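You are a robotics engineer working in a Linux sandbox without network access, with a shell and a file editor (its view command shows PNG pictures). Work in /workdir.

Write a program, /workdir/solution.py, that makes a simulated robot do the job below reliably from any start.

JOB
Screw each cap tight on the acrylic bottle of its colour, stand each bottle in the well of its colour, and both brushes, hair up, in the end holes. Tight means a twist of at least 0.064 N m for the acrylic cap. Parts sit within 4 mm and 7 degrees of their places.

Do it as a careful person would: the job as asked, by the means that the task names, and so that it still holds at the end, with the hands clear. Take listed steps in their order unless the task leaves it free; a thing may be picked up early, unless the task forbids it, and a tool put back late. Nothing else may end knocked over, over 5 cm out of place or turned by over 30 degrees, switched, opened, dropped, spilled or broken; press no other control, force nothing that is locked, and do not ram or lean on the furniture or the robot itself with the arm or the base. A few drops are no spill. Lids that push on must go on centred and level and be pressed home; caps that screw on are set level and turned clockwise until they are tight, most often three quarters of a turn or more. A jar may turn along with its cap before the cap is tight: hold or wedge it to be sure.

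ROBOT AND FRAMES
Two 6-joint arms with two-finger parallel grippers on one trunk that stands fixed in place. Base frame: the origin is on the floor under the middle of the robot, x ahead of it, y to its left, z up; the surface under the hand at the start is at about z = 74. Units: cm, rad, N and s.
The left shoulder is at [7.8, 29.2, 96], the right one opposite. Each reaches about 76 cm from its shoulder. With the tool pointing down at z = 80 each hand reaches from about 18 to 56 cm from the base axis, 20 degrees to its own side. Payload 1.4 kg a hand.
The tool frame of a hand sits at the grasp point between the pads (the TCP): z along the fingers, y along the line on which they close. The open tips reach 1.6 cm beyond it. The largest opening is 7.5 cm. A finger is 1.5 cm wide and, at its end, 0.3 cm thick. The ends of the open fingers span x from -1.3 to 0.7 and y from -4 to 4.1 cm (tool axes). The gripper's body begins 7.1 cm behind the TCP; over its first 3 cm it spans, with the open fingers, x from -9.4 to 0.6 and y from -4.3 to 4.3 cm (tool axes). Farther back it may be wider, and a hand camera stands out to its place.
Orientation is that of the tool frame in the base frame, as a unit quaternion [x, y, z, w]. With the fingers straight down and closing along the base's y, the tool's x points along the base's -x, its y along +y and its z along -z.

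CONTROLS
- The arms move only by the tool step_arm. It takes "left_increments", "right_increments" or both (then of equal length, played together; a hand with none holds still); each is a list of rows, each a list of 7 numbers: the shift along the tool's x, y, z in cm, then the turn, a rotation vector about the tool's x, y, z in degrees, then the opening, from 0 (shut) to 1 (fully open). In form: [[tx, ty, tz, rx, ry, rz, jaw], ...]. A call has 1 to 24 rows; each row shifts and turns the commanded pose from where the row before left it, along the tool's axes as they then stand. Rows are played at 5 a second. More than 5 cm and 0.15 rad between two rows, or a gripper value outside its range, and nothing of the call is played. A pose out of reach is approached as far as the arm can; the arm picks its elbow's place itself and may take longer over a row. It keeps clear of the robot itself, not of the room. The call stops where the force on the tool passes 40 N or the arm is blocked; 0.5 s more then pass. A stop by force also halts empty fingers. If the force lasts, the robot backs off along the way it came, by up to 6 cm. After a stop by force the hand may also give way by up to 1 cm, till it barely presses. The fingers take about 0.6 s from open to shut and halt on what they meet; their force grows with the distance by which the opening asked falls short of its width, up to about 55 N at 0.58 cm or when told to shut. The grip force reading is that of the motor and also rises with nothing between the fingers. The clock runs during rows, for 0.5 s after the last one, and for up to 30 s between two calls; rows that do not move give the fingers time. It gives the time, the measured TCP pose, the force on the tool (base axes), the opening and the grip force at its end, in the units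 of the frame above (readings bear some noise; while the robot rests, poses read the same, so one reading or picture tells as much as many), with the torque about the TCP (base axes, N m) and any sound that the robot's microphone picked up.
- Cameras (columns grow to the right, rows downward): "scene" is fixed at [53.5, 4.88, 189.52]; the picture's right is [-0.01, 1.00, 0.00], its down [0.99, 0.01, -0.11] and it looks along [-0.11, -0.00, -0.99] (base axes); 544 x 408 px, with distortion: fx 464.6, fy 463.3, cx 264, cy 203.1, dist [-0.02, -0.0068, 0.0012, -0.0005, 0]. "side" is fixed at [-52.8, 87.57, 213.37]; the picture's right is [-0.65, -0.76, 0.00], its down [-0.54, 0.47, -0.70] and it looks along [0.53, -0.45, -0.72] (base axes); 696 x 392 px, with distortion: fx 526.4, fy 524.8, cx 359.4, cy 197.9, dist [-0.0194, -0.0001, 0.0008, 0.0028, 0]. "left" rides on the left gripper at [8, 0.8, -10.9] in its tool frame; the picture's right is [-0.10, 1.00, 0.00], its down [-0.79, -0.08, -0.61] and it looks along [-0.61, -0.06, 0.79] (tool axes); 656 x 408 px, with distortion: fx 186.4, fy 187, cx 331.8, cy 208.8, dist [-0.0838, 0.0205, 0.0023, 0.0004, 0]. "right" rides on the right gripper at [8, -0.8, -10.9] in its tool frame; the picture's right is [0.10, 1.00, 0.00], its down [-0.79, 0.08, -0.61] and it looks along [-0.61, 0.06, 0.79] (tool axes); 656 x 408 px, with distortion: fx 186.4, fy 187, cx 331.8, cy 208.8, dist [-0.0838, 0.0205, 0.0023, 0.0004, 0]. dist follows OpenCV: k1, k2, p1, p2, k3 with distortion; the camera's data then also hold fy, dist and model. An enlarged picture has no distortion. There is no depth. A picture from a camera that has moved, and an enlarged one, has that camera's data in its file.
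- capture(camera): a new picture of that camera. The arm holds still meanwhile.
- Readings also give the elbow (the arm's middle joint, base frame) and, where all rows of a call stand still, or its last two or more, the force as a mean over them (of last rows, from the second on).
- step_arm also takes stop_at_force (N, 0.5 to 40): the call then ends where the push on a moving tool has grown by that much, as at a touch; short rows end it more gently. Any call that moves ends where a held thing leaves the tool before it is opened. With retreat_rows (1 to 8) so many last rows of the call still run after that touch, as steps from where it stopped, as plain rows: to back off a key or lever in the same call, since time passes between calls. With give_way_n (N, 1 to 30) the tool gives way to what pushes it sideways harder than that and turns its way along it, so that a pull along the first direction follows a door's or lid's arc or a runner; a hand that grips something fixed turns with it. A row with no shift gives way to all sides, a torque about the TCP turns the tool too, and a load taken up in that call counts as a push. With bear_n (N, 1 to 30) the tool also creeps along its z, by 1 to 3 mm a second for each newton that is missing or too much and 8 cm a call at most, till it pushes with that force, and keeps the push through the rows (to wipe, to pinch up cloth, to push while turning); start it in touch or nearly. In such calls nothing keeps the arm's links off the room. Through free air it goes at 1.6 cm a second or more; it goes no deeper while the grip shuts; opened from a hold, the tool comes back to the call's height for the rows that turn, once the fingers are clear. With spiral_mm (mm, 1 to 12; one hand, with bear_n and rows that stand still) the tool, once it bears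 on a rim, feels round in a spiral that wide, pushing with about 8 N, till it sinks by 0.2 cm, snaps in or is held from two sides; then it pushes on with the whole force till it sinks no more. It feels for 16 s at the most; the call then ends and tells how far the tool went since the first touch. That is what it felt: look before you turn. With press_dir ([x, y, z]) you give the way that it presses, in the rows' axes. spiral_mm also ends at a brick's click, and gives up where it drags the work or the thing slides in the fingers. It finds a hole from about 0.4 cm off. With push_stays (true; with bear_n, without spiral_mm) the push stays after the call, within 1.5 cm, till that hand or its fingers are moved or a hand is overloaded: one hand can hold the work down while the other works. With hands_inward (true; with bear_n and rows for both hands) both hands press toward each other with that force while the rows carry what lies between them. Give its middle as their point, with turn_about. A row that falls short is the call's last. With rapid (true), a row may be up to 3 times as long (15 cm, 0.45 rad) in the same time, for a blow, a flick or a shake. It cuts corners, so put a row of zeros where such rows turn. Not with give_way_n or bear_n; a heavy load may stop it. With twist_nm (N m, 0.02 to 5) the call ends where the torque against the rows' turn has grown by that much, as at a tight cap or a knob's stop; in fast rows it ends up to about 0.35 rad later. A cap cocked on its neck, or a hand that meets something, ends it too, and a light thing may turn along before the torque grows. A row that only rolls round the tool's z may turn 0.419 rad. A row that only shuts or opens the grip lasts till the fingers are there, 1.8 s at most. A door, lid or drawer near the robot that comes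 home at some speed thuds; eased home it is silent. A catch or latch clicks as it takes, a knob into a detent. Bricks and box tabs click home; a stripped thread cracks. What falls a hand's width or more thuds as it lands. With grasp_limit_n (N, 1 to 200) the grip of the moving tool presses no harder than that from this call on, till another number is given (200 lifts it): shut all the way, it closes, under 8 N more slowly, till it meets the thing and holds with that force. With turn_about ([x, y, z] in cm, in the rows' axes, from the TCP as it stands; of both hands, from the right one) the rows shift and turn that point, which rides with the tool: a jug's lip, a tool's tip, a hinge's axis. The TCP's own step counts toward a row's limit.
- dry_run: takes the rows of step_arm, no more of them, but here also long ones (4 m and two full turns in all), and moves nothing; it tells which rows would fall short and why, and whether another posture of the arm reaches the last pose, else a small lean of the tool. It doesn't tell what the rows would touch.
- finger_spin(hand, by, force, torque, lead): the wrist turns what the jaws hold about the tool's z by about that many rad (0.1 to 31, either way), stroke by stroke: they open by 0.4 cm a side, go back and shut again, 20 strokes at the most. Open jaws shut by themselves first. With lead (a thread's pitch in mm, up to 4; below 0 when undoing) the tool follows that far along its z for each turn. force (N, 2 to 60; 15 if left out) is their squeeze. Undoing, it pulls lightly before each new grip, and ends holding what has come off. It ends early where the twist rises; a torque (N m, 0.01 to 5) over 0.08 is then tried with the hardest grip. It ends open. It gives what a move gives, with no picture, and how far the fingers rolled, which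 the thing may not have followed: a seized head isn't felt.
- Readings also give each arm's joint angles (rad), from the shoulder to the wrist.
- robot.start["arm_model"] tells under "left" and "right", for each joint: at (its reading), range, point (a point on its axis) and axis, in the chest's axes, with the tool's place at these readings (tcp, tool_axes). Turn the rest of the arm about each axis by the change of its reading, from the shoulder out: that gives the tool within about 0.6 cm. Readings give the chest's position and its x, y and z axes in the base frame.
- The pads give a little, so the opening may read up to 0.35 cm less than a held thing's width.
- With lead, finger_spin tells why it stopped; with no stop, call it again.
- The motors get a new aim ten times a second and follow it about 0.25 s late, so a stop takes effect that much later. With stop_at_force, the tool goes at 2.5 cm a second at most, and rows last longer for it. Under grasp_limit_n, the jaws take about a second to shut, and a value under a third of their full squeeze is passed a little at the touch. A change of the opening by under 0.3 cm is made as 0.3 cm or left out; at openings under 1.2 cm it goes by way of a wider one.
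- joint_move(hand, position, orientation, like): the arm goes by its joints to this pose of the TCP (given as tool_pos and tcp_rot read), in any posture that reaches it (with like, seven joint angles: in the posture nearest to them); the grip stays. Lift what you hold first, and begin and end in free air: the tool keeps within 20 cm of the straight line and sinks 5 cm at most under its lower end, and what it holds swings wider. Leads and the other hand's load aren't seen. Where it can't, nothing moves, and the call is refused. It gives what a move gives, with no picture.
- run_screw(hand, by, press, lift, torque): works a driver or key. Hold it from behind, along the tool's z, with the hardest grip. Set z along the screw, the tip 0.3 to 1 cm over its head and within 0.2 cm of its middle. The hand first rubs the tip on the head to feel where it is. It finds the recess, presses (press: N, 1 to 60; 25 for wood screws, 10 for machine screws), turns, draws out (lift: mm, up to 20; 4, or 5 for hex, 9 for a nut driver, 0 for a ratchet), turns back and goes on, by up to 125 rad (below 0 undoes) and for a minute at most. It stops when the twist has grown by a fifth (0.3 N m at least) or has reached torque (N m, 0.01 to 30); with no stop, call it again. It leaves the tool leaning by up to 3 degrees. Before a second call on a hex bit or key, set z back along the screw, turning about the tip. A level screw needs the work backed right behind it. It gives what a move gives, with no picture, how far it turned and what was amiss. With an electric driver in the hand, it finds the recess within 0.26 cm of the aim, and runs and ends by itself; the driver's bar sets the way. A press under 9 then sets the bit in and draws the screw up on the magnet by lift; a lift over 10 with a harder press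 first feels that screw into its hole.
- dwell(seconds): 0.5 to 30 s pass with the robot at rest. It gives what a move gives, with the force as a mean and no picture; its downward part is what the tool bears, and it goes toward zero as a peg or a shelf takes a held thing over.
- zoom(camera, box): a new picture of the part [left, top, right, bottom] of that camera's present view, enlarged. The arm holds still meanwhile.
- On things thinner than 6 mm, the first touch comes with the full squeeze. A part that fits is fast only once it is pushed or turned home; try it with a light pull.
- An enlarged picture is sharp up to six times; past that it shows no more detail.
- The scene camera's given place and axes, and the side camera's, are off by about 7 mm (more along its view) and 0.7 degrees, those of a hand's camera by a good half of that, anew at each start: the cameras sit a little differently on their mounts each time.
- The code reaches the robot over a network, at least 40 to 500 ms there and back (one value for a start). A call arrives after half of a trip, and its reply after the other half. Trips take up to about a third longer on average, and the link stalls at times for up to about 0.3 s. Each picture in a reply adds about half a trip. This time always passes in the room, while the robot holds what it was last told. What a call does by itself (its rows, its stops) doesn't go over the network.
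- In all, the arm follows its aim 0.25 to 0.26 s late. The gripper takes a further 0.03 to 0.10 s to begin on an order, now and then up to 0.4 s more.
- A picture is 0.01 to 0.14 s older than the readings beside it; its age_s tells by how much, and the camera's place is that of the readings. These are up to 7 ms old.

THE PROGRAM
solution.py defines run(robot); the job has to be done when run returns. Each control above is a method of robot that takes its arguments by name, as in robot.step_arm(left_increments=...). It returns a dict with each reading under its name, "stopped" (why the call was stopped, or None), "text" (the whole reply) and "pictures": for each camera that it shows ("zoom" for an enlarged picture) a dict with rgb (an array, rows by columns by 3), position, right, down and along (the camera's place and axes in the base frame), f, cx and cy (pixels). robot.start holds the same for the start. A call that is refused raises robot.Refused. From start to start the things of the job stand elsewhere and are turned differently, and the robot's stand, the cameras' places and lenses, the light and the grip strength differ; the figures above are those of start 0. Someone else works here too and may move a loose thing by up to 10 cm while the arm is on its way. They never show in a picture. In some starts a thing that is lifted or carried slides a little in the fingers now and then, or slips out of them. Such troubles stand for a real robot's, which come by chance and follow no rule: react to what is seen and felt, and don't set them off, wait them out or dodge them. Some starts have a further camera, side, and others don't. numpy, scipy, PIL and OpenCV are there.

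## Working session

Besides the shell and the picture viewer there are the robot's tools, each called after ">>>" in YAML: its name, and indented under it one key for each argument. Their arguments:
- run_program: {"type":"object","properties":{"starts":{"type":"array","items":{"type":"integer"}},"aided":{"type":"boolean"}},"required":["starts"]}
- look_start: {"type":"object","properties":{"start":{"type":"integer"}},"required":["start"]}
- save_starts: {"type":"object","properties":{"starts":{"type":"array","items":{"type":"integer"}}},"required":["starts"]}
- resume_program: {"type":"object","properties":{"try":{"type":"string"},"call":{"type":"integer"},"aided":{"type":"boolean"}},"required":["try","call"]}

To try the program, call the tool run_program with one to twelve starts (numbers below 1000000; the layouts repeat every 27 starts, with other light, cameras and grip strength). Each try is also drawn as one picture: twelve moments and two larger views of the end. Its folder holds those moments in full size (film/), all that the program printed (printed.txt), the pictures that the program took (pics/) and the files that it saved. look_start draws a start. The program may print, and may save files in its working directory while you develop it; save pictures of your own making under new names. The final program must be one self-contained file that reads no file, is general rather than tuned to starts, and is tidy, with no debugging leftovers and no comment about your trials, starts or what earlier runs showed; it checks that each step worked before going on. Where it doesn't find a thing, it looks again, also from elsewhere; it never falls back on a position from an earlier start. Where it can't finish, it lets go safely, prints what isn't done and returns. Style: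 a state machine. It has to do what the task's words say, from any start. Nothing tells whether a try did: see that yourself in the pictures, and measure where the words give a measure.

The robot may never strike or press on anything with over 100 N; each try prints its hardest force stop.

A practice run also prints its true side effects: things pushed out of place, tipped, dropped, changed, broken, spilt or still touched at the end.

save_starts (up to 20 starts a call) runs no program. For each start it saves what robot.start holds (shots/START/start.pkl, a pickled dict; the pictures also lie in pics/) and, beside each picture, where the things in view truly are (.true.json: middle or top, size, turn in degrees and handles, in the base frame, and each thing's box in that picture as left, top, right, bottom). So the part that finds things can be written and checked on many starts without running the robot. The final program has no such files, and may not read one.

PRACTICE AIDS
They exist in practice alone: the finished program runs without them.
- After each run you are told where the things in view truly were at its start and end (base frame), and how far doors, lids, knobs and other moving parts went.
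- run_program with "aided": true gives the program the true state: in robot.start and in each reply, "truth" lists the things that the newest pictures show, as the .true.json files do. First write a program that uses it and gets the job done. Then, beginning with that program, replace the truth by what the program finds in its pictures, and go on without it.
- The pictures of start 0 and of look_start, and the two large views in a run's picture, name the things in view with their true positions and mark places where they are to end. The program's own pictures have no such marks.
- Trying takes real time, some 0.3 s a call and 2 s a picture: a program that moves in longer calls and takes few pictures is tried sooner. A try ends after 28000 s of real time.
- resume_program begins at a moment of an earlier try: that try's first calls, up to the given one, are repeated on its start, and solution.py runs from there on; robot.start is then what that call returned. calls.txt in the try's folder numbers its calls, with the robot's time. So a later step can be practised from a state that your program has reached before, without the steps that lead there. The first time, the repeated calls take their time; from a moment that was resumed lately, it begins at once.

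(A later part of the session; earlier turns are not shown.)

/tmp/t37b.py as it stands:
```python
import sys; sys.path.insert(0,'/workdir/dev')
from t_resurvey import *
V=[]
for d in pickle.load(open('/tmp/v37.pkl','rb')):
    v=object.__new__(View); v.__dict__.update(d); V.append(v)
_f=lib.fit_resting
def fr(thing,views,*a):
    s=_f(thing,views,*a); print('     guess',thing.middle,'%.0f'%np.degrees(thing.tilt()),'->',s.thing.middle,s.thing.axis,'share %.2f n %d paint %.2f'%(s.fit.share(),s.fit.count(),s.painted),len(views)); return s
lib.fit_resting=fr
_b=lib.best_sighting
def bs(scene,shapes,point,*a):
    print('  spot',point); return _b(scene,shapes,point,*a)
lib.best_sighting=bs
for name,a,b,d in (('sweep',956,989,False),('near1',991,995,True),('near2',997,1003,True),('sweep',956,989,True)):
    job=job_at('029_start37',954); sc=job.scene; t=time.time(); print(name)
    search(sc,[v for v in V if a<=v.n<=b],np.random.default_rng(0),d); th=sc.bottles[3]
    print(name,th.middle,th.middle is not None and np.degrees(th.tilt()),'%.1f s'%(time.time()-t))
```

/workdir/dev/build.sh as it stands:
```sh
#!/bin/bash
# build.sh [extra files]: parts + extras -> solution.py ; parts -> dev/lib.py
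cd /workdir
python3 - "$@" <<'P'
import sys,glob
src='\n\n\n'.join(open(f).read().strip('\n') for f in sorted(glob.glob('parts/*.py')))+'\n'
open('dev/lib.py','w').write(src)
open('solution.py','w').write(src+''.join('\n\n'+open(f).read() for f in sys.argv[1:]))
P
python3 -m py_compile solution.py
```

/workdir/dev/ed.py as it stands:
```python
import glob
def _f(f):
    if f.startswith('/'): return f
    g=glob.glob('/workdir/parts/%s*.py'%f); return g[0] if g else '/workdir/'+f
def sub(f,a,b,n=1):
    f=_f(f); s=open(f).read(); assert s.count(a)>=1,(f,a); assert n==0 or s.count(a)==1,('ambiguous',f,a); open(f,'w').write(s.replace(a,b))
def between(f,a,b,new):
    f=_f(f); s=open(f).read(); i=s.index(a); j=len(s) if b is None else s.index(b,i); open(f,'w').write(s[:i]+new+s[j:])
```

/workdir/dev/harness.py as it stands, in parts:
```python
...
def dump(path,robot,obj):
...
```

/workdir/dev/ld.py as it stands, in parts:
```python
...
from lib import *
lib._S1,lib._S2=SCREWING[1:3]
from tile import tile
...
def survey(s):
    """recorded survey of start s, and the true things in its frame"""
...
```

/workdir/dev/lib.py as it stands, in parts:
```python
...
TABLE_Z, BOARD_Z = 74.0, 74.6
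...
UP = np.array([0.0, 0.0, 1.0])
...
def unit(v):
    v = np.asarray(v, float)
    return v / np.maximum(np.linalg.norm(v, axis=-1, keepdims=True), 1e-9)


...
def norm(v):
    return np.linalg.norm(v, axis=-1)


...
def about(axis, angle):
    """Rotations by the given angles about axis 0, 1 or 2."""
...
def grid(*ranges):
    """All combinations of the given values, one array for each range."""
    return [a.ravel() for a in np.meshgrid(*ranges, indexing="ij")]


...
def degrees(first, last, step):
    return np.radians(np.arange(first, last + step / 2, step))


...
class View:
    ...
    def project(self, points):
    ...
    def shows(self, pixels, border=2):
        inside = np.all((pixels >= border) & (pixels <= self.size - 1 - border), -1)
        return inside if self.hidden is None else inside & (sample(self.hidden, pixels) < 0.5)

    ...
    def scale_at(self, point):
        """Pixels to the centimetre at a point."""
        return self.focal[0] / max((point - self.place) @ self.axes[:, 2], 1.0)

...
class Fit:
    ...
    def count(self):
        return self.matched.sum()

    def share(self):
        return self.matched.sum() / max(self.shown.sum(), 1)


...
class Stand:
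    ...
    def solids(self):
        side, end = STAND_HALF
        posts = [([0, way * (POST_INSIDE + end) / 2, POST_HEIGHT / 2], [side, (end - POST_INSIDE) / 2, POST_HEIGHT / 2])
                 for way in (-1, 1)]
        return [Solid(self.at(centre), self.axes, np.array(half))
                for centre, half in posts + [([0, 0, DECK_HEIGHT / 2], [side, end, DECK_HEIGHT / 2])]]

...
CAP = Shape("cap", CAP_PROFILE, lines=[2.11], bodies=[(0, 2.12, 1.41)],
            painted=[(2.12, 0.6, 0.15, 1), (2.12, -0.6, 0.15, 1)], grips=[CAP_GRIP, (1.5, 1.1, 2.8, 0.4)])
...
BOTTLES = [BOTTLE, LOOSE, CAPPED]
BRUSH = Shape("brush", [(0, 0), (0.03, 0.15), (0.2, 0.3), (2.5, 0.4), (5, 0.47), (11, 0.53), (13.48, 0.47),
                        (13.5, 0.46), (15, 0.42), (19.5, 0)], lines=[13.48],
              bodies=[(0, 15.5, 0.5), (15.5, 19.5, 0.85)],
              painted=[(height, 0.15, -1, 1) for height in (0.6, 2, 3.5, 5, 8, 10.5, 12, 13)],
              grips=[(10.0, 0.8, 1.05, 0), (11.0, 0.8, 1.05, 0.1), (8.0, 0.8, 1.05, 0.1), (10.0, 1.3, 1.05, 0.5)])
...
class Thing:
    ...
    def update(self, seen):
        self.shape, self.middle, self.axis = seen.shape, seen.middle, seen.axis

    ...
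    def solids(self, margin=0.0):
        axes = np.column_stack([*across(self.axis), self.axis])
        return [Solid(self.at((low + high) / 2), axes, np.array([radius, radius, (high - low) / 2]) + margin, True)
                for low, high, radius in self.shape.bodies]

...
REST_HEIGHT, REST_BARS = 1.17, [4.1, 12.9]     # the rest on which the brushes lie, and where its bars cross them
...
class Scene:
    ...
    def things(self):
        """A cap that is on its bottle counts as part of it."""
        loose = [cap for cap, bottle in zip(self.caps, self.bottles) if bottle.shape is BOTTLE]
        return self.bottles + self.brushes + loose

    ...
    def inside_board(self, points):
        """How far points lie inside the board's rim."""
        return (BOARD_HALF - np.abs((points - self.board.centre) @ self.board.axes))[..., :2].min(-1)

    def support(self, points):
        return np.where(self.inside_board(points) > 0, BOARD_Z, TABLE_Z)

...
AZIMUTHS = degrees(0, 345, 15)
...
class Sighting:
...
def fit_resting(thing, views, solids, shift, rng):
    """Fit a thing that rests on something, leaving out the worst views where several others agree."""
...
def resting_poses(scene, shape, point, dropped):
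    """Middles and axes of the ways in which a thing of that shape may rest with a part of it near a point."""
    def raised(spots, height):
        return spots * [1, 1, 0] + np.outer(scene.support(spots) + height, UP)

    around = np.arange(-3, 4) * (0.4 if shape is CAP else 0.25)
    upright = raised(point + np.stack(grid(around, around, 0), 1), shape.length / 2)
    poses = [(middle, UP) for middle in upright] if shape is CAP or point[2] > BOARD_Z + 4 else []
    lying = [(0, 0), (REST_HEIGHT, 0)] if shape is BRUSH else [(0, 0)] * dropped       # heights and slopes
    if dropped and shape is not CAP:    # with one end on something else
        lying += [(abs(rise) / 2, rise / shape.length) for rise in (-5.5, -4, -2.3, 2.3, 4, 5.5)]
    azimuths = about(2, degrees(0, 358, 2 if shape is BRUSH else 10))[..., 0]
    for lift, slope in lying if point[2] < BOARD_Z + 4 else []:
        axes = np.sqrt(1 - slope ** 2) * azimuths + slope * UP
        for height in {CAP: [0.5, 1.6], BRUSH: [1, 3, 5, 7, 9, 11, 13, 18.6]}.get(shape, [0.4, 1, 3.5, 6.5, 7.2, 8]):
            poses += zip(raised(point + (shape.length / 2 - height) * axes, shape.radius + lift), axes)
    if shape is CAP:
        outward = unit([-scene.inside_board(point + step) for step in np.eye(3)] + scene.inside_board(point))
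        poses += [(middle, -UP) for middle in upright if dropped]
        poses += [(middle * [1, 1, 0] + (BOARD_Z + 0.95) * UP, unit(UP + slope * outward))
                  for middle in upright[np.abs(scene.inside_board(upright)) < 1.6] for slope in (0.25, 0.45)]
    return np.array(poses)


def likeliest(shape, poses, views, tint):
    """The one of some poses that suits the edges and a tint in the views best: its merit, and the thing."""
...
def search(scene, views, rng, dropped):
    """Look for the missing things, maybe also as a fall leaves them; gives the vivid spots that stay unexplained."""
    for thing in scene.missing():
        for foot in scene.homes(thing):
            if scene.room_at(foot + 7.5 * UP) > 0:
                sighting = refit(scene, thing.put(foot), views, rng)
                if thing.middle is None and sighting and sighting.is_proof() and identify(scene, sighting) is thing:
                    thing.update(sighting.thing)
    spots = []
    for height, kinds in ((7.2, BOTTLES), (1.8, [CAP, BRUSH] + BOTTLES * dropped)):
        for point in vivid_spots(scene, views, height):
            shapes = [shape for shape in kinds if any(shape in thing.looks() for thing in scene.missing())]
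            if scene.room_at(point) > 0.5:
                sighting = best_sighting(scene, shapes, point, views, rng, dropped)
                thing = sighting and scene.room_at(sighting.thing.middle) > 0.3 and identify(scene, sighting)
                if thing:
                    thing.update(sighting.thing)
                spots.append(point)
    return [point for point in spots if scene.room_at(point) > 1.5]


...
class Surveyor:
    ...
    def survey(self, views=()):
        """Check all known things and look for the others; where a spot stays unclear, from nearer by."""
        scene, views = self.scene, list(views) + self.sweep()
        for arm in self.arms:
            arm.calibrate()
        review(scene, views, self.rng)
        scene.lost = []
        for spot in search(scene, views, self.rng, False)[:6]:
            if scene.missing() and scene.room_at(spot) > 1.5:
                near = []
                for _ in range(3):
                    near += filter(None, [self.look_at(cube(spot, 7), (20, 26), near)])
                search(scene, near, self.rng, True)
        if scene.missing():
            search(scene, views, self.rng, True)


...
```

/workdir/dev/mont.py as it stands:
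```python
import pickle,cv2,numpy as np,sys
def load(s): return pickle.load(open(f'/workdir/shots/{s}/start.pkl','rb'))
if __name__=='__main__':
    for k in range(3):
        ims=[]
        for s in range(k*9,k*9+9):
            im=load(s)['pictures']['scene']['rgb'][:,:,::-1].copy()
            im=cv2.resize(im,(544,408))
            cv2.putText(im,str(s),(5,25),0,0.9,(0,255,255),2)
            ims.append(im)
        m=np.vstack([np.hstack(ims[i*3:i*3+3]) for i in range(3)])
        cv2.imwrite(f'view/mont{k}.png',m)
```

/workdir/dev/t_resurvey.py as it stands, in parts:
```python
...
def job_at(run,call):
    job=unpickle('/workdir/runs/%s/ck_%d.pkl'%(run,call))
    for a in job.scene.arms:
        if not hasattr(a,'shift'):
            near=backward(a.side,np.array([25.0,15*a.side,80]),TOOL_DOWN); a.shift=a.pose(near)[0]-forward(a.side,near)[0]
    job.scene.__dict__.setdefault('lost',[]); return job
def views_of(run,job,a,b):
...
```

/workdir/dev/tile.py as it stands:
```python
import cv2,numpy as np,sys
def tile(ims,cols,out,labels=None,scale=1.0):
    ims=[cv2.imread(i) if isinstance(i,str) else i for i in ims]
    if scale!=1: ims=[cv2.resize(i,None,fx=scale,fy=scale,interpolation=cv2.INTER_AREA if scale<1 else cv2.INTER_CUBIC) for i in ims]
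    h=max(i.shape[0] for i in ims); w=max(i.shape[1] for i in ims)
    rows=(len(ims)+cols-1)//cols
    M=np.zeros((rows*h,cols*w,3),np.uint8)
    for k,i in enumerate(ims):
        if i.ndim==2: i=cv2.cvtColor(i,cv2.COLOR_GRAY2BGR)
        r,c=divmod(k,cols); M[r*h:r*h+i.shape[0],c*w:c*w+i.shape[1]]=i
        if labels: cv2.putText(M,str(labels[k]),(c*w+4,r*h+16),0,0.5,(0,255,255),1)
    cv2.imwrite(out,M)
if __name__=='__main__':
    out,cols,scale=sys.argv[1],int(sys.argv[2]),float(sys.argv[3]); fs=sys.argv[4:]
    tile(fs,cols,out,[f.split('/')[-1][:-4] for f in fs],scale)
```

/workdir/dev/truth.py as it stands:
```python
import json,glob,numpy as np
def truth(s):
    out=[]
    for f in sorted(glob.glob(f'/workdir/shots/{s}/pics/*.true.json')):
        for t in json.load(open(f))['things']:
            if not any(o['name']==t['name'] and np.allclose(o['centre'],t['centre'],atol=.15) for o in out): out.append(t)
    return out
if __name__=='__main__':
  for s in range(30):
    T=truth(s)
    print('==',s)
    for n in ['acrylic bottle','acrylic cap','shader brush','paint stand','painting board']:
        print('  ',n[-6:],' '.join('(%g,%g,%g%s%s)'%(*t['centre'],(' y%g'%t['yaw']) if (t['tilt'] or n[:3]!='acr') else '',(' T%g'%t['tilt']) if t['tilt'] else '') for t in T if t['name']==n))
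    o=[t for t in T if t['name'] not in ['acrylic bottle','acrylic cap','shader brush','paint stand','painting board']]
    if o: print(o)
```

```bash
cd /workdir && sed -i 's/^lib._S1,lib._S2=SCREWING\[1:3\]/&\nlib.Arm.shift=np.zeros(3); lib.Scene.lost=[]/' dev/ld.py && sed -i 's/if not hasattr(a,.shift.):/if "shift" not in a.__dict__:/' dev/t_resurvey.py && (python3 dev/t_find.py 0 2 4 6 8 > /tmp/f1.txt & python3 dev/t_find.py 11 16 24 26 28 > /tmp/f2.txt; wait); cat /tmp/f1.txt /tmp/f2.txt
```

```text
0 0.11/0 MISS(bottle1) 0.03/0 0.09/0 0.14/0 0.05/0 0.08/0 0.06/0 0.09/0 0.14/0 0.09/1 0.05/1 t12 [-176.  -91.   23.   71.  130.]
2 0.06/0 0.06/0 0.06/0 0.08/0 0.08/0 0.06/0 0.05/0 0.03/0 0.04/0 0.06/0 0.05/1 0.06/1 t11 [-175.  -92.   23.   74.  130.]
4 0.07/0 0.05/0 0.06/0 0.10/0 0.04/0 0.11/0 0.06/0 0.07/0 0.10/0 0.13/0 0.08/1 0.06/1 t13 [-174.  -92.   24.   72.  129.]
6 0.08/0 0.13/1 0.12/0 MISS(bottle3) 0.13/0 0.15/0 0.18/0 0.07/0 0.14/0 0.17/0 0.20/1 0.16/0 t14 [-175.  -92.   24.   71.  130.]
8 0.08/0 0.09/0 0.15/1 0.11/0 0.03/0 0.06/0 0.06/0 0.03/0 0.15/1 0.06/1 0.06/1 0.06/1 t13 [-174.  -91.   22.   70.  130.]
11 0.03/0 0.05/0 0.05/0 0.05/1 0.13/0 0.08/0 0.07/0 0.08/0 0.05/0 0.11/0 0.09/0 0.08/1 t13 [-175.  -91.   24.   72.  129.]
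16 0.06/0 0.07/0 0.06/0 0.11/0 MISS(bottle4) 0.10/0 0.07/0 0.09/1 0.09/0 0.07/0 0.06/0 0.06/0 t14 [-174.  -92.   23.   71.  130.]
24 0.02/0 0.01/0 0.09/0 0.14/0 0.12/0 0.07/0 0.08/1 0.16/1 0.08/0 0.08/0 0.07/0 0.04/0 t11 [-176.  -92.   27.   75.  129.]
26 0.10/0 0.03/0 0.26/0 0.07/0 0.14/0 0.12/0 0.21/0 0.09/0 0.14/0 0.09/0 0.06/1 0.04/1 t13 [-174.  -91.   23.   72.  129.]
28 0.05/0 0.19/0 0.04/0 0.08/0 0.06/0 0.03/0 0.09/0 0.07/0 0.06/0 0.07/0 0.06/0 0.06/0 t13 [-175.  -92.   23.   72.  130.]
```

```bash
cd /workdir && python3 dev/t_find.py 0 16 -v -vv 2>&1 | awk '/cand/{ if ($0 ~ /None/ && $0 ~ /81.8/) {printf "%s", buf; print}; buf=""; next} /^ /{buf=buf $0 "\n"; next} {print}' | cut -c1-220; python3 - <<'E'
import sys; sys.path.insert(0,'/workdir/dev')
from ld import *
for s,p in ((0,1),(16,4),(6,3)): print(s,survey(s)['true'].bottles[p].middle)
E
```

```text
         bottle [38.67 50.12 78.41] [0. 0. 1.] -> [39.04 49.66 78.4 ] [0.02 0.01 1.  ] 0.49 0.62 m0.78 [51 26 37] [91 51 91] 3
         bottle [38.92 50.87 78.41] [0. 0. 1.] -> [38.93 49.82 78.41] [0. 0. 1.] 0.50 0.68 m0.84 [46 24 45] [92 47 90] 3
         bottle [39.67 50.62 78.41] [0. 0. 1.] -> [39.09 49.68 78.39] [0.01 0.01 1.  ] 0.45 0.61 m0.74 [43 24 38] [91 51 91] 3
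   cand [39.17 50.87 81.8 ] None
0 0.11/0 MISS(bottle1) 0.03/0 0.09/0 0.14/0 0.05/0 0.08/0 0.06/0 0.09/0 0.14/0 0.09/1 0.05/1 t12 [-176.  -91.   23.   71.  130.]
         bottle [ 49.87 -47.3   78.41] [0. 0. 1.] -> [ 49.8  -47.37  78.47] [-0.01 -0.01  1.  ] 0.42 0.48 m0.73 [41 37 34 37] [95 83 92 83] 4
   cand [ 50.37 -46.55  81.8 ] None
         bottle [30.18 14.76 78.41] [0. 0. 1.] -> [30.   14.48 78.41] [-0.03  0.01  1.  ] 0.50 0.00 m0.54 [27 53 48] [95 80 81] 3
         bottle [29.93 14.76 78.41] [0. 0. 1.] -> [29.98 14.55 78.39] [-0.03  0.02  1.  ] 0.51 0.00 m0.52 [30 51 50] [95 81 81] 3
         bottle [29.43 14.51 78.41] [0. 0. 1.] -> [29.95 14.49 78.39] [-0.03  0.01  1.  ] 0.51 0.00 m0.55 [25 56 52] [95 82 82] 3
   cand [29.68 14.76 81.8 ] None
   cand [ 49.03 -63.66  81.8 ] None
   cand [ 59.53 -63.56  81.8 ] None
         bottle [ 50.31 -50.25  78.41] [0. 0. 1.] -> [ 50.29 -49.96  78.43] [-0.02  0.01  1.  ] 0.46 0.62 m0.82 [26 48 50 43] [92 89 91 89] 4
         bottle [ 49.81 -50.    78.41] [0. 0. 1.] -> [ 50.18 -50.    78.44] [-0.    0.01  1.  ] 0.42 0.59 m0.77 [30 34 47 38] [91 89 90 89] 4
   cand [ 49.81 -50.75  81.8 ] None
   cand [ 71.13 -21.45  81.8 ] None
16 0.06/0 0.07/0 0.06/0 0.11/0 MISS(bottle4) 0.10/0 0.07/0 0.09/1 0.09/0 0.07/0 0.06/0 0.06/0 t14 [-174.  -92.   23.   71.  130.]
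0 [38.56 51.07 75.7 ]
16 [ 51.52 -51.94  75.8 ]
6 [30.34 54.46 75.7 ]
```

```bash
cd /workdir && cat > /tmp/e8.py <<'E'
import sys; sys.path.insert(0,'/workdir/dev')
from ed import *
sub('80','''else [(0, 0)] * dropped       # heights and slopes''','''else [(0, 0)] * (dropped or shape is not CAP)''')
sub('80','''    if dropped and shape is not CAP:    # with one end on something else''','''    if dropped and shape is not CAP:    # further lifts and slopes, for one end that lies on something else''')
sub('80','[CAP, BRUSH] + BOTTLES * dropped','BOTTLES + [CAP, BRUSH]')
sub('85','''        for spot in search(scene, views, self.rng, False)[:6]:''','''        for spot in search(scene, views, self.rng, any(thing.failures for thing in scene.things()))[:6]:''')
E
python3 /tmp/e8.py; dev/build.sh;  (python3 dev/t_find.py 0 2 6 > /tmp/f1.txt & python3 dev/t_find.py 16 26 28 > /tmp/f2.txt; wait); cat /tmp/f1.txt /tmp/f2.txt
```

```text
0 0.11/0 0.10/0 0.03/0 0.09/0 0.14/0 0.05/0 0.08/0 0.06/0 0.09/0 0.14/0 0.09/1 0.05/1 t13 [-176.  -91.   23.   71.  130.]
2 0.06/0 0.06/0 0.06/0 0.08/0 0.08/0 0.06/0 0.05/0 0.03/0 0.04/0 0.06/0 0.05/1 0.06/1 t11 [-175.  -92.   23.   74.  130.]
6 0.08/0 0.13/1 0.12/0 0.48/3 0.13/0 0.15/0 0.18/0 0.07/0 0.14/0 0.17/0 0.20/1 0.16/0 t21 [-175.  -92.   24.   71.  130.]
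16 0.06/0 0.07/0 0.06/0 0.11/0 0.03/0 0.10/0 0.07/0 0.09/1 0.09/0 0.07/0 0.06/0 0.06/0 t16 [-174.  -92.   23.   71.  130.]
26 0.10/0 0.03/0 0.26/0 0.07/0 0.14/0 0.12/0 0.21/0 0.09/0 0.14/0 0.09/0 0.06/1 0.04/1 t14 [-174.  -91.   23.   72.  129.]
28 0.05/0 0.19/0 0.04/0 0.08/0 0.06/0 0.03/0 0.09/0 0.07/0 0.06/0 0.07/0 0.06/0 0.06/0 t13 [-175.  -92.   23.   72.  130.]
```

```bash
cd /workdir && cat > /tmp/t46.py <<'E'
import sys; sys.path.insert(0,'/workdir/dev')
from t_resurvey import *
run='029_start46'
job=job_at(run,1062); V=views_of(run,job,1062,1112); print([(v.n,v.covariance is not None) for v in V])
pickle.dump([{k:x for k,x in v.__dict__.items() if k not in('softened','edge_field','tint')} for v in V],open('/tmp/v46.pkl','wb'))
p=np.array([48.3,-15.5,76]); ims=[];labs=[]
for v in V:
    c=v.project(p)
    if v.shows(c):
        r=v.scale_at(p)*6; M=np.array([[130/r,0,130-c[0]*130/r],[0,130/r,130-c[1]*130/r]]); ims.append(cv2.warpAffine(v.rgb[:,:,::-1],M,(260,260))); labs.append(str(v.n))
tile(ims,5,'view/a.png',labs)
_f=lib.fit_resting
def fr(thing,views,*a):
    s=_f(thing,views,*a)
    if norm(thing.middle-p)<4: print('     guess',thing.middle,thing.axis,'->',s.thing.middle,s.thing.axis,'share %.2f n %d paint %.2f'%(s.fit.share(),s.fit.count(),s.painted),s.fit.matched,s.fit.shown)
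    return s
lib.fit_resting=fr
sweep=[v for v in V if v.n<1098]
print(search(job.scene,sweep,np.random.default_rng(0),True),job.scene.caps[4].middle)
E
python3 /tmp/t46.py
```

```text
[(1062, True), (1064, True), (1065, True), (1066, True), (1067, True), (1068, True), (1069, True), (1070, True), (1071, True), (1072, True), (1073, True), (1074, True), (1077, True), (1079, True), (1081, True), (1083, True), (1087, True), (1089, True), (1091, True), (1093, True), (1095, True), (1097, True), (1101, True), (1103, True), (1105, True), (1107, True), (1109, True), (1112, True)]
     guess [ 48.62 -15.97  75.66] [0. 0. 1.] -> [ 48.36 -15.53  75.71] [ 0.01 -0.    1.  ] share 0.59 n 263 paint 0.74 [42 33 39 44 37 32 36] [67 65 61 67 63 63 63]
     guess [ 48.22 -15.57  75.66] [-0. -0. -1.] -> [ 48.14 -15.62  75.64] [-0.01  0.   -1.  ] share 0.81 n 125 paint 0.00 [35 32 28 30] [43 37 37 37]
[array([ 35.76, -10.17,  76.4 ])] [ 48.14 -15.62  75.64]
```

View /workdir/view/a.png

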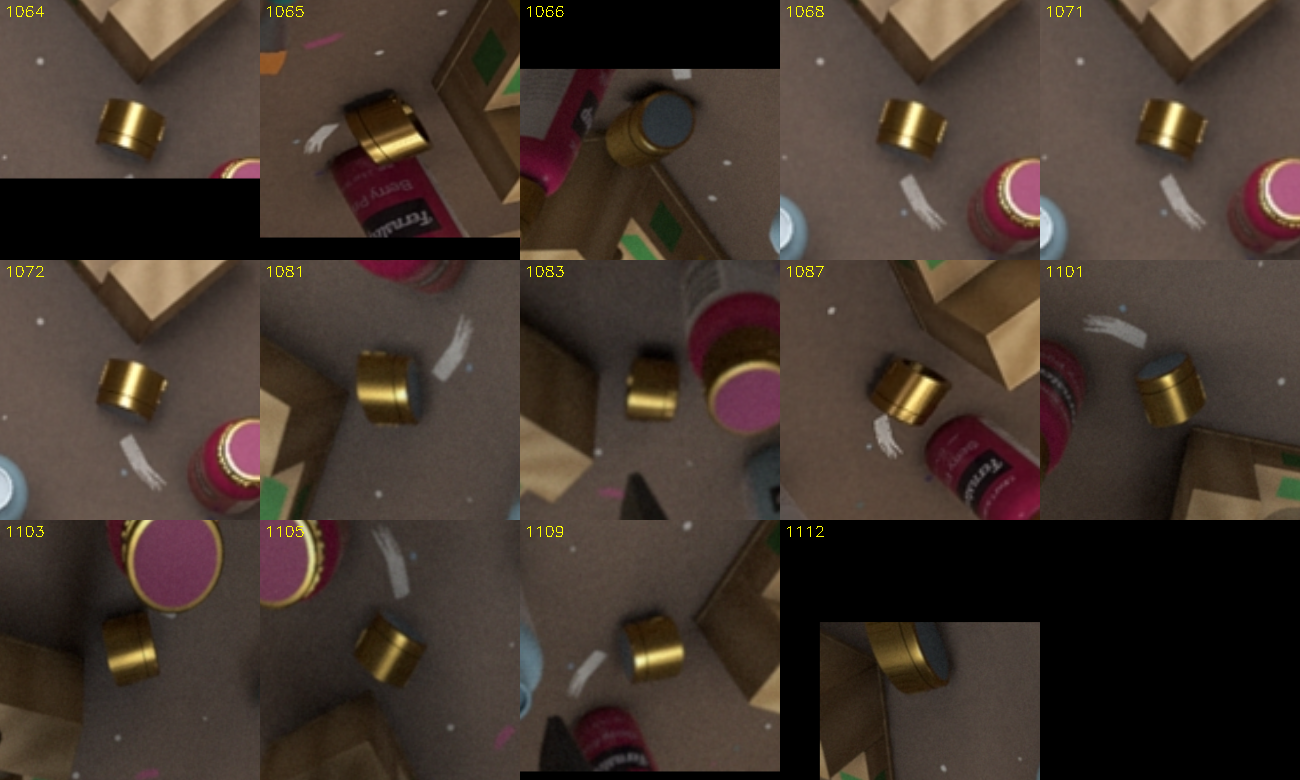

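```bash
cd /workdir && cat > /tmp/e9.py <<'E'
import sys; sys.path.insert(0,'/workdir/dev')
from ed import *
between('80','def resting_poses(','def likeliest(','''def raised(scene, spots, height):
    return spots * [1, 1, 0] + np.outer(scene.support(spots) + height, UP)


def cap_poses(scene, point, dropped):
    """Sets of middles and axes for a cap near a point: upright, askew on the board's rim, and as a fall leaves it."""
    spots = point + np.stack(grid(*[np.arange(-3, 4) * 0.4] * 2, 0), 1)
    outward = unit([-scene.inside_board(point + step) for step in np.eye(3)] + scene.inside_board(point))
    yield [(middle, UP) for middle in raised(scene, spots, CAP.length / 2)]
    for slope in (0.25, 0.45):
        yield [(spot * [1, 1, 0] + (BOARD_Z + 0.95) * UP, unit(UP + slope * outward))
               for spot in spots[np.abs(scene.inside_board(spots)) < 1.6]]
    if dropped:
        yield [(middle, -UP) for middle in raised(scene, spots, CAP.length / 2)]
        for azimuths in np.array_split(about(2, AZIMUTHS)[..., 0], 2):
            yield [(middle, axis) for middle in raised(scene, spots, CAP.radius) for axis in azimuths]


def long_poses(scene, shape, point, dropped):
    """The same for a bottle or a brush with a part near a point: upright, lying, and with one end on something."""
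    if point[2] > BOARD_Z + 4:
        for spots in np.array_split(point + np.stack(grid(*[np.arange(-3, 4) * 0.25] * 2, 0), 1), 3):
            yield [(middle, UP) for middle in raised(scene, spots, shape.length / 2)]
        return
    azimuths = about(2, degrees(0, 358, 2 if shape is BRUSH else 10))[..., 0]
    flat = [(0, 0), (REST_HEIGHT, 0)] if shape is BRUSH else [(0, 0)]
    sloping = [(abs(rise) / 2, rise / shape.length) for rise in (-5.5, -4, -2.3, 2.3, 4, 5.5) if dropped]
    for ways in (flat, sloping):
        for heights in np.array_split([1, 3, 5, 7, 9, 11, 13, 18.6] if shape is BRUSH else [0.4, 1, 3.5, 6.5, 7.2, 8], 3):
            yield [pose for lift, slope in ways for axes in [np.sqrt(1 - slope ** 2) * azimuths + slope * UP]
                   for height in heights
                   for pose in zip(raised(scene, point + (shape.length / 2 - height) * axes, shape.radius + lift), axes)]


''')
between('80','    guesses = [likeliest(shape, poses','    best = max(sightings, key','''    guesses = [likeliest(shape, np.array(poses), views, None) for shape in shapes if views
               for poses in (cap_poses(scene, point, dropped) if shape is CAP else long_poses(scene, shape, point, dropped))
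               if poses]
    guesses.sort(key=lambda guess: -guess[0])
    count, margin = (6, 0.25) if dropped else (4, 0.12)
    sightings = [fit_resting(thing, views, scene.solids(), 0.35, rng)
                 for merit, thing in guesses[:count] if merit > max(0.28, guesses[0][0] - margin)]
''')
E
python3 /tmp/e9.py; dev/build.sh; cat > /tmp/t46b.py <<'E'
import sys; sys.path.insert(0,'/workdir/dev')
from t_resurvey import *
V=[]
for d in pickle.load(open('/tmp/v46.pkl','rb')):
    v=object.__new__(View); v.__dict__.update(d); V.append(v)
p=np.array([48.3,-15.5,76])
_f=lib.fit_resting
def fr(thing,views,*a):
    s=_f(thing,views,*a)
    if norm(thing.middle-p)<4: print('     guess',thing.middle,thing.axis,'->',s.thing.middle,s.thing.axis,'share %.2f n %d paint %.2f'%(s.fit.share(),s.fit.count(),s.painted),s.fit.matched,s.fit.shown)
    return s
lib.fit_resting=fr
for a,b in ((0,1098),(1100,1105)):
    job=job_at('029_start46',1062)
    search(job.scene,[v for v in V if a<=v.n<=b],np.random.default_rng(0),True); print(job.scene.caps[4].middle,job.scene.caps[4].axis)
E
python3 /tmp/t46b.py;python3 /tmp/t37b.py | grep -v "^  "
```

```text
     guess [ 48.62 -15.97  75.66] [0. 0. 1.] -> [ 48.36 -15.53  75.71] [ 0.01 -0.    1.  ] share 0.59 n 263 paint 0.74 [42 33 39 44 37 32 36] [67 65 61 67 63 63 63]
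     guess [ 48.22 -15.57  76.01] [0.87 0.5  0.  ] -> [ 48.35 -15.52  76.06] [ 0.87  0.49 -0.01] share 0.80 n 210 paint 0.00 [36 38 41 30 33 32] [42 46 45 43 43 43]
     guess [ 48.22 -15.57  75.66] [-0. -0. -1.] -> [ 48.13 -15.62  75.63] [-0.01  0.   -1.  ] share 0.81 n 125 paint 0.00 [35 32 29 29] [43 37 37 37]
     guess [ 48.22 -15.57  76.01] [-0.87 -0.5   0.  ] -> [ 48.28 -15.55  75.97] [-0.87 -0.5   0.01] share 0.81 n 294 paint 0.26 [55 44 33 38 42 41 41] [67 58 42 42 52 52 52]
[ 48.28 -15.55  75.97] [-0.87 -0.5   0.01]
     guess [ 48.32 -15.36  75.66] [0. 0. 1.] -> [ 48.38 -15.44  75.66] [ 0. -0.  1.] share 0.51 n 99 paint 0.95 [37 26 36] [65 66 65]
     guess [ 48.32 -15.76  76.01] [-0.87 -0.5   0.  ] -> [ 48.3  -15.54  75.9 ] [-0.86 -0.51 -0.01] share 0.89 n 121 paint 0.53 [51 29 41] [58 29 49]
     guess [ 48.32 -15.36  76.01] [0.87 0.5  0.  ] -> [ 48.35 -15.46  75.89] [ 0.86  0.51 -0.  ] share 0.91 n 114 paint 0.00 [37 41 36] [41 42 42]
     guess [ 48.32 -15.76  75.66] [-0. -0. -1.] -> [ 48.18 -15.56  75.63] [-0.  0. -1.] share 0.62 n 73 paint 0.00 [27 20 26] [40 41 37]
[ 48.3  -15.54  75.9 ] [-0.86 -0.51 -0.01]
sweep
sweep [52.86 14.17 76.24] 83.08772374489988 6.5 s
near1
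near1 [53.07 13.66 77.97] 115.78201382480023 4.4 s
near2
near2 None False 13.4 s
sweep
sweep [53.11 13.72 77.64] 114.70158675827385 9.0 s
```

```bash
cd /workdir && python3 /tmp/t37b.py | sed -n '/^near2$/,/^near2 /p'
```

```text
near2
     guess [46.73 12.92 80.12] 0 -> [46.57 12.2  80.1 ] [0. 0. 1.] share 0.36 n 113 paint 0.16 4
  spot [49.13 13.71 81.8 ]
     guess [49.88 13.96 79.52] 0 -> [50.25 13.04 79.56] [ 0. -0.  1.] share 0.34 n 113 paint 0.28 4
     guess [48.38 13.71 79.52] 0 -> [47.93 14.65 79.51] [-0. -0.  1.] share 0.29 n 91 paint 0.00 4
  spot [62.31  2.28 81.8 ]
  spot [51.53 13.41 76.4 ]
     guess [50.37 13.61 79.1 ] 56 -> [50.37 13.78 79.18] [-0.92  0.03  0.38] share 0.47 n 181 paint 0.50 4
     guess [48.59 12.89 77.5 ] 76 -> [48.25 13.16 77.86] [0.93 0.16 0.33] share 0.46 n 96 paint 0.76 4
     guess [49.99 10.74 76.35] 90 -> [49.66 11.63 76.44] [ 0.46  0.89 -0.04] share 0.45 n 77 paint 0.56 4
     guess [53.08 13.68 76.35] 90 -> [53.11 13.37 76.17] [-0.99 -0.15  0.08] share 0.40 n 106 paint 0.54 4
     guess [51.53  9.59 77.5 ] 104 -> [51.75  9.97 77.08] [-0.1  -0.99 -0.09] share 0.35 n 96 paint 0.26 4
     guess [55.22 14.75 76.35] 90 -> [55.03 13.59 76.28] [0.98 0.18 0.01] share 0.42 n 119 paint 0.49 4
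     guess [48.51 13.2  77.95] 71 -> [48.55 13.15 77.92] [0.94 0.15 0.32] share 0.46 n 105 paint 0.75 4
     guess [46.09 12.79 77.08] 109 -> [46.11 12.79 77.15] [-0.87 -0.17 -0.46] share 0.38 n 65 paint 0.81 4
  spot [57.53 13.99 76.4 ]
     guess [54.5  13.46 76.35] 90 -> [53.2  13.36 76.5 ] [ 0.99  0.14 -0.1 ] share 0.53 n 143 paint 0.52 4
     guess [53.13 13.99 77.5 ] 76 -> [52.83 13.78 77.82] [-0.9  -0.02  0.44] share 0.45 n 185 paint 0.24 4
     guess [53.08 13.21 76.35] 90 -> [53.08 13.29 76.26] [-0.98 -0.18  0.11] share 0.42 n 111 paint 0.57 4
     guess [54.54 13.99 77.5 ] 104 -> [53.72 13.54 77.21] [ 0.88 -0.02 -0.48] share 0.73 n 161 paint 0.21 4
     guess [53.61 13.55 77.27] 119 -> [53.13 13.7  77.77] [ 0.9   0.01 -0.43] share 0.82 n 116 paint 0.57 4
     guess [52.73 13.57 77.75] 61 -> [52.77 13.65 77.88] [-0.9   0.03  0.44] share 0.50 n 209 paint 0.21 4
  spot [50.63 11.61 76.4 ]
     guess [51.07 10.39 78.35] 114 -> [50.95 10.51 78.4 ] [ 0.32 -0.87 -0.39] share 0.26 n 72 paint 0.53 4
     guess [49.61 10.4  76.35] 90 -> [49.16 11.17 76.27] [0.61 0.79 0.01] share 0.45 n 76 paint 0.66 4
     guess [49.28  7.92 76.35] 90 -> [48.84  8.8  76.28] [-0.2  -0.98  0.  ] share 0.44 n 45 paint 0.71 4
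     guess [48.72  8.3  77.5 ] 76 -> [47.86  8.9  77.43] [-0.26 -0.78  0.57] share 0.42 n 54 paint 0.00 4
     guess [49.22 14.04 78.35] 66 -> [49.53 14.28 78.5 ] [ 0.4  -0.73  0.55] share 0.39 n 109 paint 0.45 4
     guess [49.17  9.87 76.35] 90 -> [48.57 10.22 76.36] [ 0.59  0.81 -0.01] share 0.40 n 61 paint 0.59 4
     guess [49.09 11.07 76.27] 89 -> [49.07 11.18 76.24] [0.63 0.77 0.04] share 0.51 n 74 paint 0.68 4
     guess [51.66 14.39 76.31] 91 -> [51.7  14.47 76.36] [-0.65 -0.76 -0.02] share 0.32 n 64 paint 0.65 4
  spot [68.6  -0.13 76.4 ]
     guess [68.6  -3.95 76.9 ] 76 -> [68.49 -4.05 77.  ] [-0.02 -0.98  0.2 ] share 0.59 n 48 paint 0.42 2
     guess [71.11 -0.58 78.5 ] 56 -> [71.19 -0.69 78.75] [-0.82  0.18  0.54] share 0.57 n 36 paint 0.24 2
     guess [68.33 -1.64 76.9 ] 104 -> [68.23 -1.68 76.81] [ 0.    0.96 -0.27] share 0.64 n 78 paint 0.39 2
     guess [69.39 -4.59 75.75] 90 -> [69.37 -4.52 75.84] [-0.01 -1.   -0.01] share 0.46 n 39 paint 0.42 2
     guess [68.6  -1.71 75.75] 90 -> [68.84 -1.77 75.92] [ 0.07  1.   -0.03] share 0.50 n 65 paint 0.35 2
     guess [69.65 -3.02 75.75] 90 -> [69.62 -3.81 75.72] [-0.24  0.97 -0.02] share 0.45 n 70 paint 0.47 2
     guess [68.23 -1.8  76.85] 106 -> [68.18 -1.64 76.77] [-0.1   0.97 -0.2 ] share 0.60 n 81 paint 0.33 2
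     guess [68.22 -3.92 77.43] 74 -> [68.11 -3.96 77.44] [-0.12 -0.95  0.3 ] share 0.74 n 57 paint 0.40 2
near2 None False 12.9 s
```

```bash
cd /workdir; wc -l parts/*; ls dev runs; time python3 dev/t_find.py 2>&1 | tail -30
```

```text
    18 parts/00_head.py
   145 parts/10_geometry.py
   199 parts/20_pictures.py
   108 parts/30_stand.py
   257 parts/40_arm.py
   155 parts/50_things.py
   166 parts/60_scene.py
   253 parts/70_planning.py
   292 parts/80_finding.py
   156 parts/85_eyes.py
   282 parts/90_hands.py
   138 parts/95_job.py
  2169 total
dev:
base.py
build.sh
cal0.pkl
ck_s0cal.pkl
ck_s6above.pkl
ck_s6cal.pkl
close0.pkl
close20.pkl
ed.py
exp1.py
exp10.py
exp11.py
exp12.py
exp13.py
exp2.py
exp3.py
exp4.py
exp5.py
exp6.py
exp7.py
exp8.py
exp9.py
fit0.py
fit1.py
fit2.py
go.sh
grid.py
harness.py
ld.py
lg.sh
lib.py
mk_close.py
mk_close2.py
mk_poses.py
mont.py
plan_all.sh
poses.pkl
sm.sh
survey0.pkl
survey11.pkl
survey16.pkl
survey2.pkl
survey24.pkl
survey26.pkl
survey28.pkl
survey4.pkl
survey6.pkl
survey8.pkl
t_arm.py
t_b.py
t_b2.py
t_bar.py
t_bias.py
t_cal.py
t_chroma.py
t_dbg.py
t_drift.py
t_find.py
t_fitv.py
t_k.py
t_label.py
t_label2.py
t_label3.py
t_load.py
t_lock.py
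t_model.py
t_model2.py
t_plan.py
t_prof.py
t_rec.py
t_refit.py
t_refit2.py
t_res.py
t_resurvey.py
t_route.py
t_sends.py
t_show.py
t_sink.py
t_stand.py
tile.py
trace.py
trace_cfg.py
truth.py

runs:
002_start1
004_start0
005_start0
005_start1
005_start7
006_start0
007_start0
008_start0
009_start0
010_start6
011_start6
012_start6
013_start6
014_start6
015_start0
016_start0
017_start0
018_start11
018_start16
018_start2
018_start21
018_start24
018_start26
018_start28
018_start4
018_start6
018_start8
019_start2
020_start1
020_start13
020_start2
020_start26
020_start5
020_start9
021_start1
021_start13
021_start2
021_start21
021_start26
021_start5
022_start13
023_start13
024_start1
024_start13
024_start2
024_start21
024_start26
024_start5
025_start26
026_start10
026_start12
026_start14
026_start15
026_start17
026_start18
026_start19
026_start20
026_start22
026_start23
026_start25
026_start3
027_start20
028_start6
029_start30
029_start31
029_start33
029_start37
029_start41
029_start43
029_start46
029_start52
029_start53
0 0.11/0 0.08/0 0.03/0 0.09/0 0.14/0 0.05/0 0.08/0 0.06/0 0.09/0 0.14/0 0.09/1 0.05/1 t13 [-176.  -91.   23.   71.  130.]
2 0.06/0 0.06/0 0.06/0 0.08/0 0.08/0 0.07/0 0.05/0 0.03/0 0.03/0 0.07/0 0.06/1 0.06/1 t11 [-175.  -92.   23.   74.  130.]
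4 0.07/0 0.05/0 0.06/0 0.10/0 0.04/0 0.15/0 0.06/0 0.08/0 0.09/0 0.13/0 0.06/1 0.06/1 t14 [-174.  -92.   24.   72.  129.]
6 0.08/0 0.13/1 0.12/0 0.51/3 0.13/0 0.15/0 0.18/0 0.07/0 0.14/0 0.17/0 0.20/1 0.16/0 t20 [-175.  -92.   24.   71.  130.]
8 0.08/0 0.09/0 0.15/1 0.11/0 0.03/0 0.06/0 0.06/0 0.08/0 0.16/2 0.06/1 0.06/1 0.06/1 t12 [-174.  -91.   22.   70.  130.]
11 0.03/0 0.05/0 0.05/0 0.05/1 0.13/0 0.08/0 0.07/0 0.08/0 0.05/0 0.11/0 0.09/0 0.08/1 t10 [-175.  -91.   24.   72.  129.]
16 0.06/0 0.07/0 0.06/0 0.11/0 0.05/0 0.10/0 0.08/0 0.09/1 0.04/0 0.08/0 0.06/0 0.06/0 t13 [-174.  -92.   23.   71.  130.]
24 0.02/0 0.01/0 0.09/0 0.14/0 0.12/0 0.06/0 0.11/1 0.15/0 0.08/0 0.08/0 0.07/0 0.04/0 t9 [-176.  -92.   27.   75.  129.]
26 0.10/0 0.03/0 0.26/0 0.07/0 0.14/0 0.13/0 0.21/0 0.09/0 0.13/0 0.16/5 0.06/1 0.04/1 t12 [-174.  -91.   23.   72.  129.]
28 0.05/0 0.19/0 0.04/0 0.08/0 0.06/0 0.03/0 0.09/0 0.08/0 0.05/0 0.07/0 0.06/0 0.06/0 t12 [-175.  -92.   23.   72.  130.]
real	2m5.625s
user	2m4.669s
sys	0m1.207s
```

```bash
cd /workdir; cat dev/go.sh; cat dev/harness.py | head -80; dev/go.sh "MODES={}"; wc -l solution.py
```

```text
#!/bin/bash
# go.sh "python config line(s)": build with harness; e.g. go.sh "RESUME=('019_start2',80); MODES={None:'0b'}"
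cd /workdir; python3 - "$1" <<'Q'
import sys
open('dev/trace_cfg.py','w').write(open('dev/trace.py').read().replace('#CONFIG',sys.argv[1]))
Q
dev/build.sh dev/harness.py dev/trace_cfg.py
import pickle, time, traceback
np.set_printoptions(precision=2,suppress=True,linewidth=200)
_S1,_S2=SCREWING[1:3]
LOGF=open('log.txt','w')
def P(*a): print(*a,file=LOGF,flush=True)
class Counting:
    """robot wrapper that counts calls (for resume_program) """
    def __init__(s,robot,n=0): s.__dict__.update(r=robot,n=n,start=robot.start,Refused=robot.Refused,last=robot.start,t=robot.start['t'],truth=[])
    def __getattr__(s,k):
        f=getattr(s.r,k)
        def g(**kw):
            s.last=f(**kw); s.n+=1; s.t=s.last.get('t',s.t)
            if s.last.get('pictures') and s.last.get('truth') is not None: s.truth=s.last['truth']
            if s.last.get('stopped'): P('   [call %d %s stopped: %s]'%(s.n,k,s.last['stopped']))
            odd={k:v for k,v in s.last.items() if not k.startswith(('left_','right_','chest')) and 'joints allow' not in k and k not in ('stopped','text','t','pictures','truth')}
            if odd and k!='zoom': P('   [call %d %s]'%(s.n,str(odd)[:300]))
            return s.last
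        return g
def dump(path,robot,obj):
    class Pk(pickle.Pickler):
        def persistent_id(s,o):
            if o is robot: return 'robot'
            if isinstance(o,type) and globals().get(o.__name__) is o: return 'cls:'+o.__name__
            if isinstance(o,State): return 'state:'+o.name
            if isinstance(o,Shape): return next(('cls:'+k for k in ('CAP','BOTTLE','CAPPED','LOOSE','BRUSH','_S1','_S2') if globals()[k] is o),None)
        def reducer_override(s,o):
            if isinstance(o,View):
                return (object.__new__,(View,),{k:(None if k=='hidden' else v) for k,v in o.__dict__.items() if k not in ('edge_field','tint','softened','rgb')})
            return NotImplemented
    with open(path,'wb') as f: Pk(f).dump(obj)
def load_state(path,robot):
    class Up(pickle.Unpickler):
        def persistent_load(s,p): return robot if p=='robot' else State[p[6:]] if p[:6]=='state:' else globals()[p[4:]]
    return Up(open(path,'rb')).load()
2335 solution.py
```

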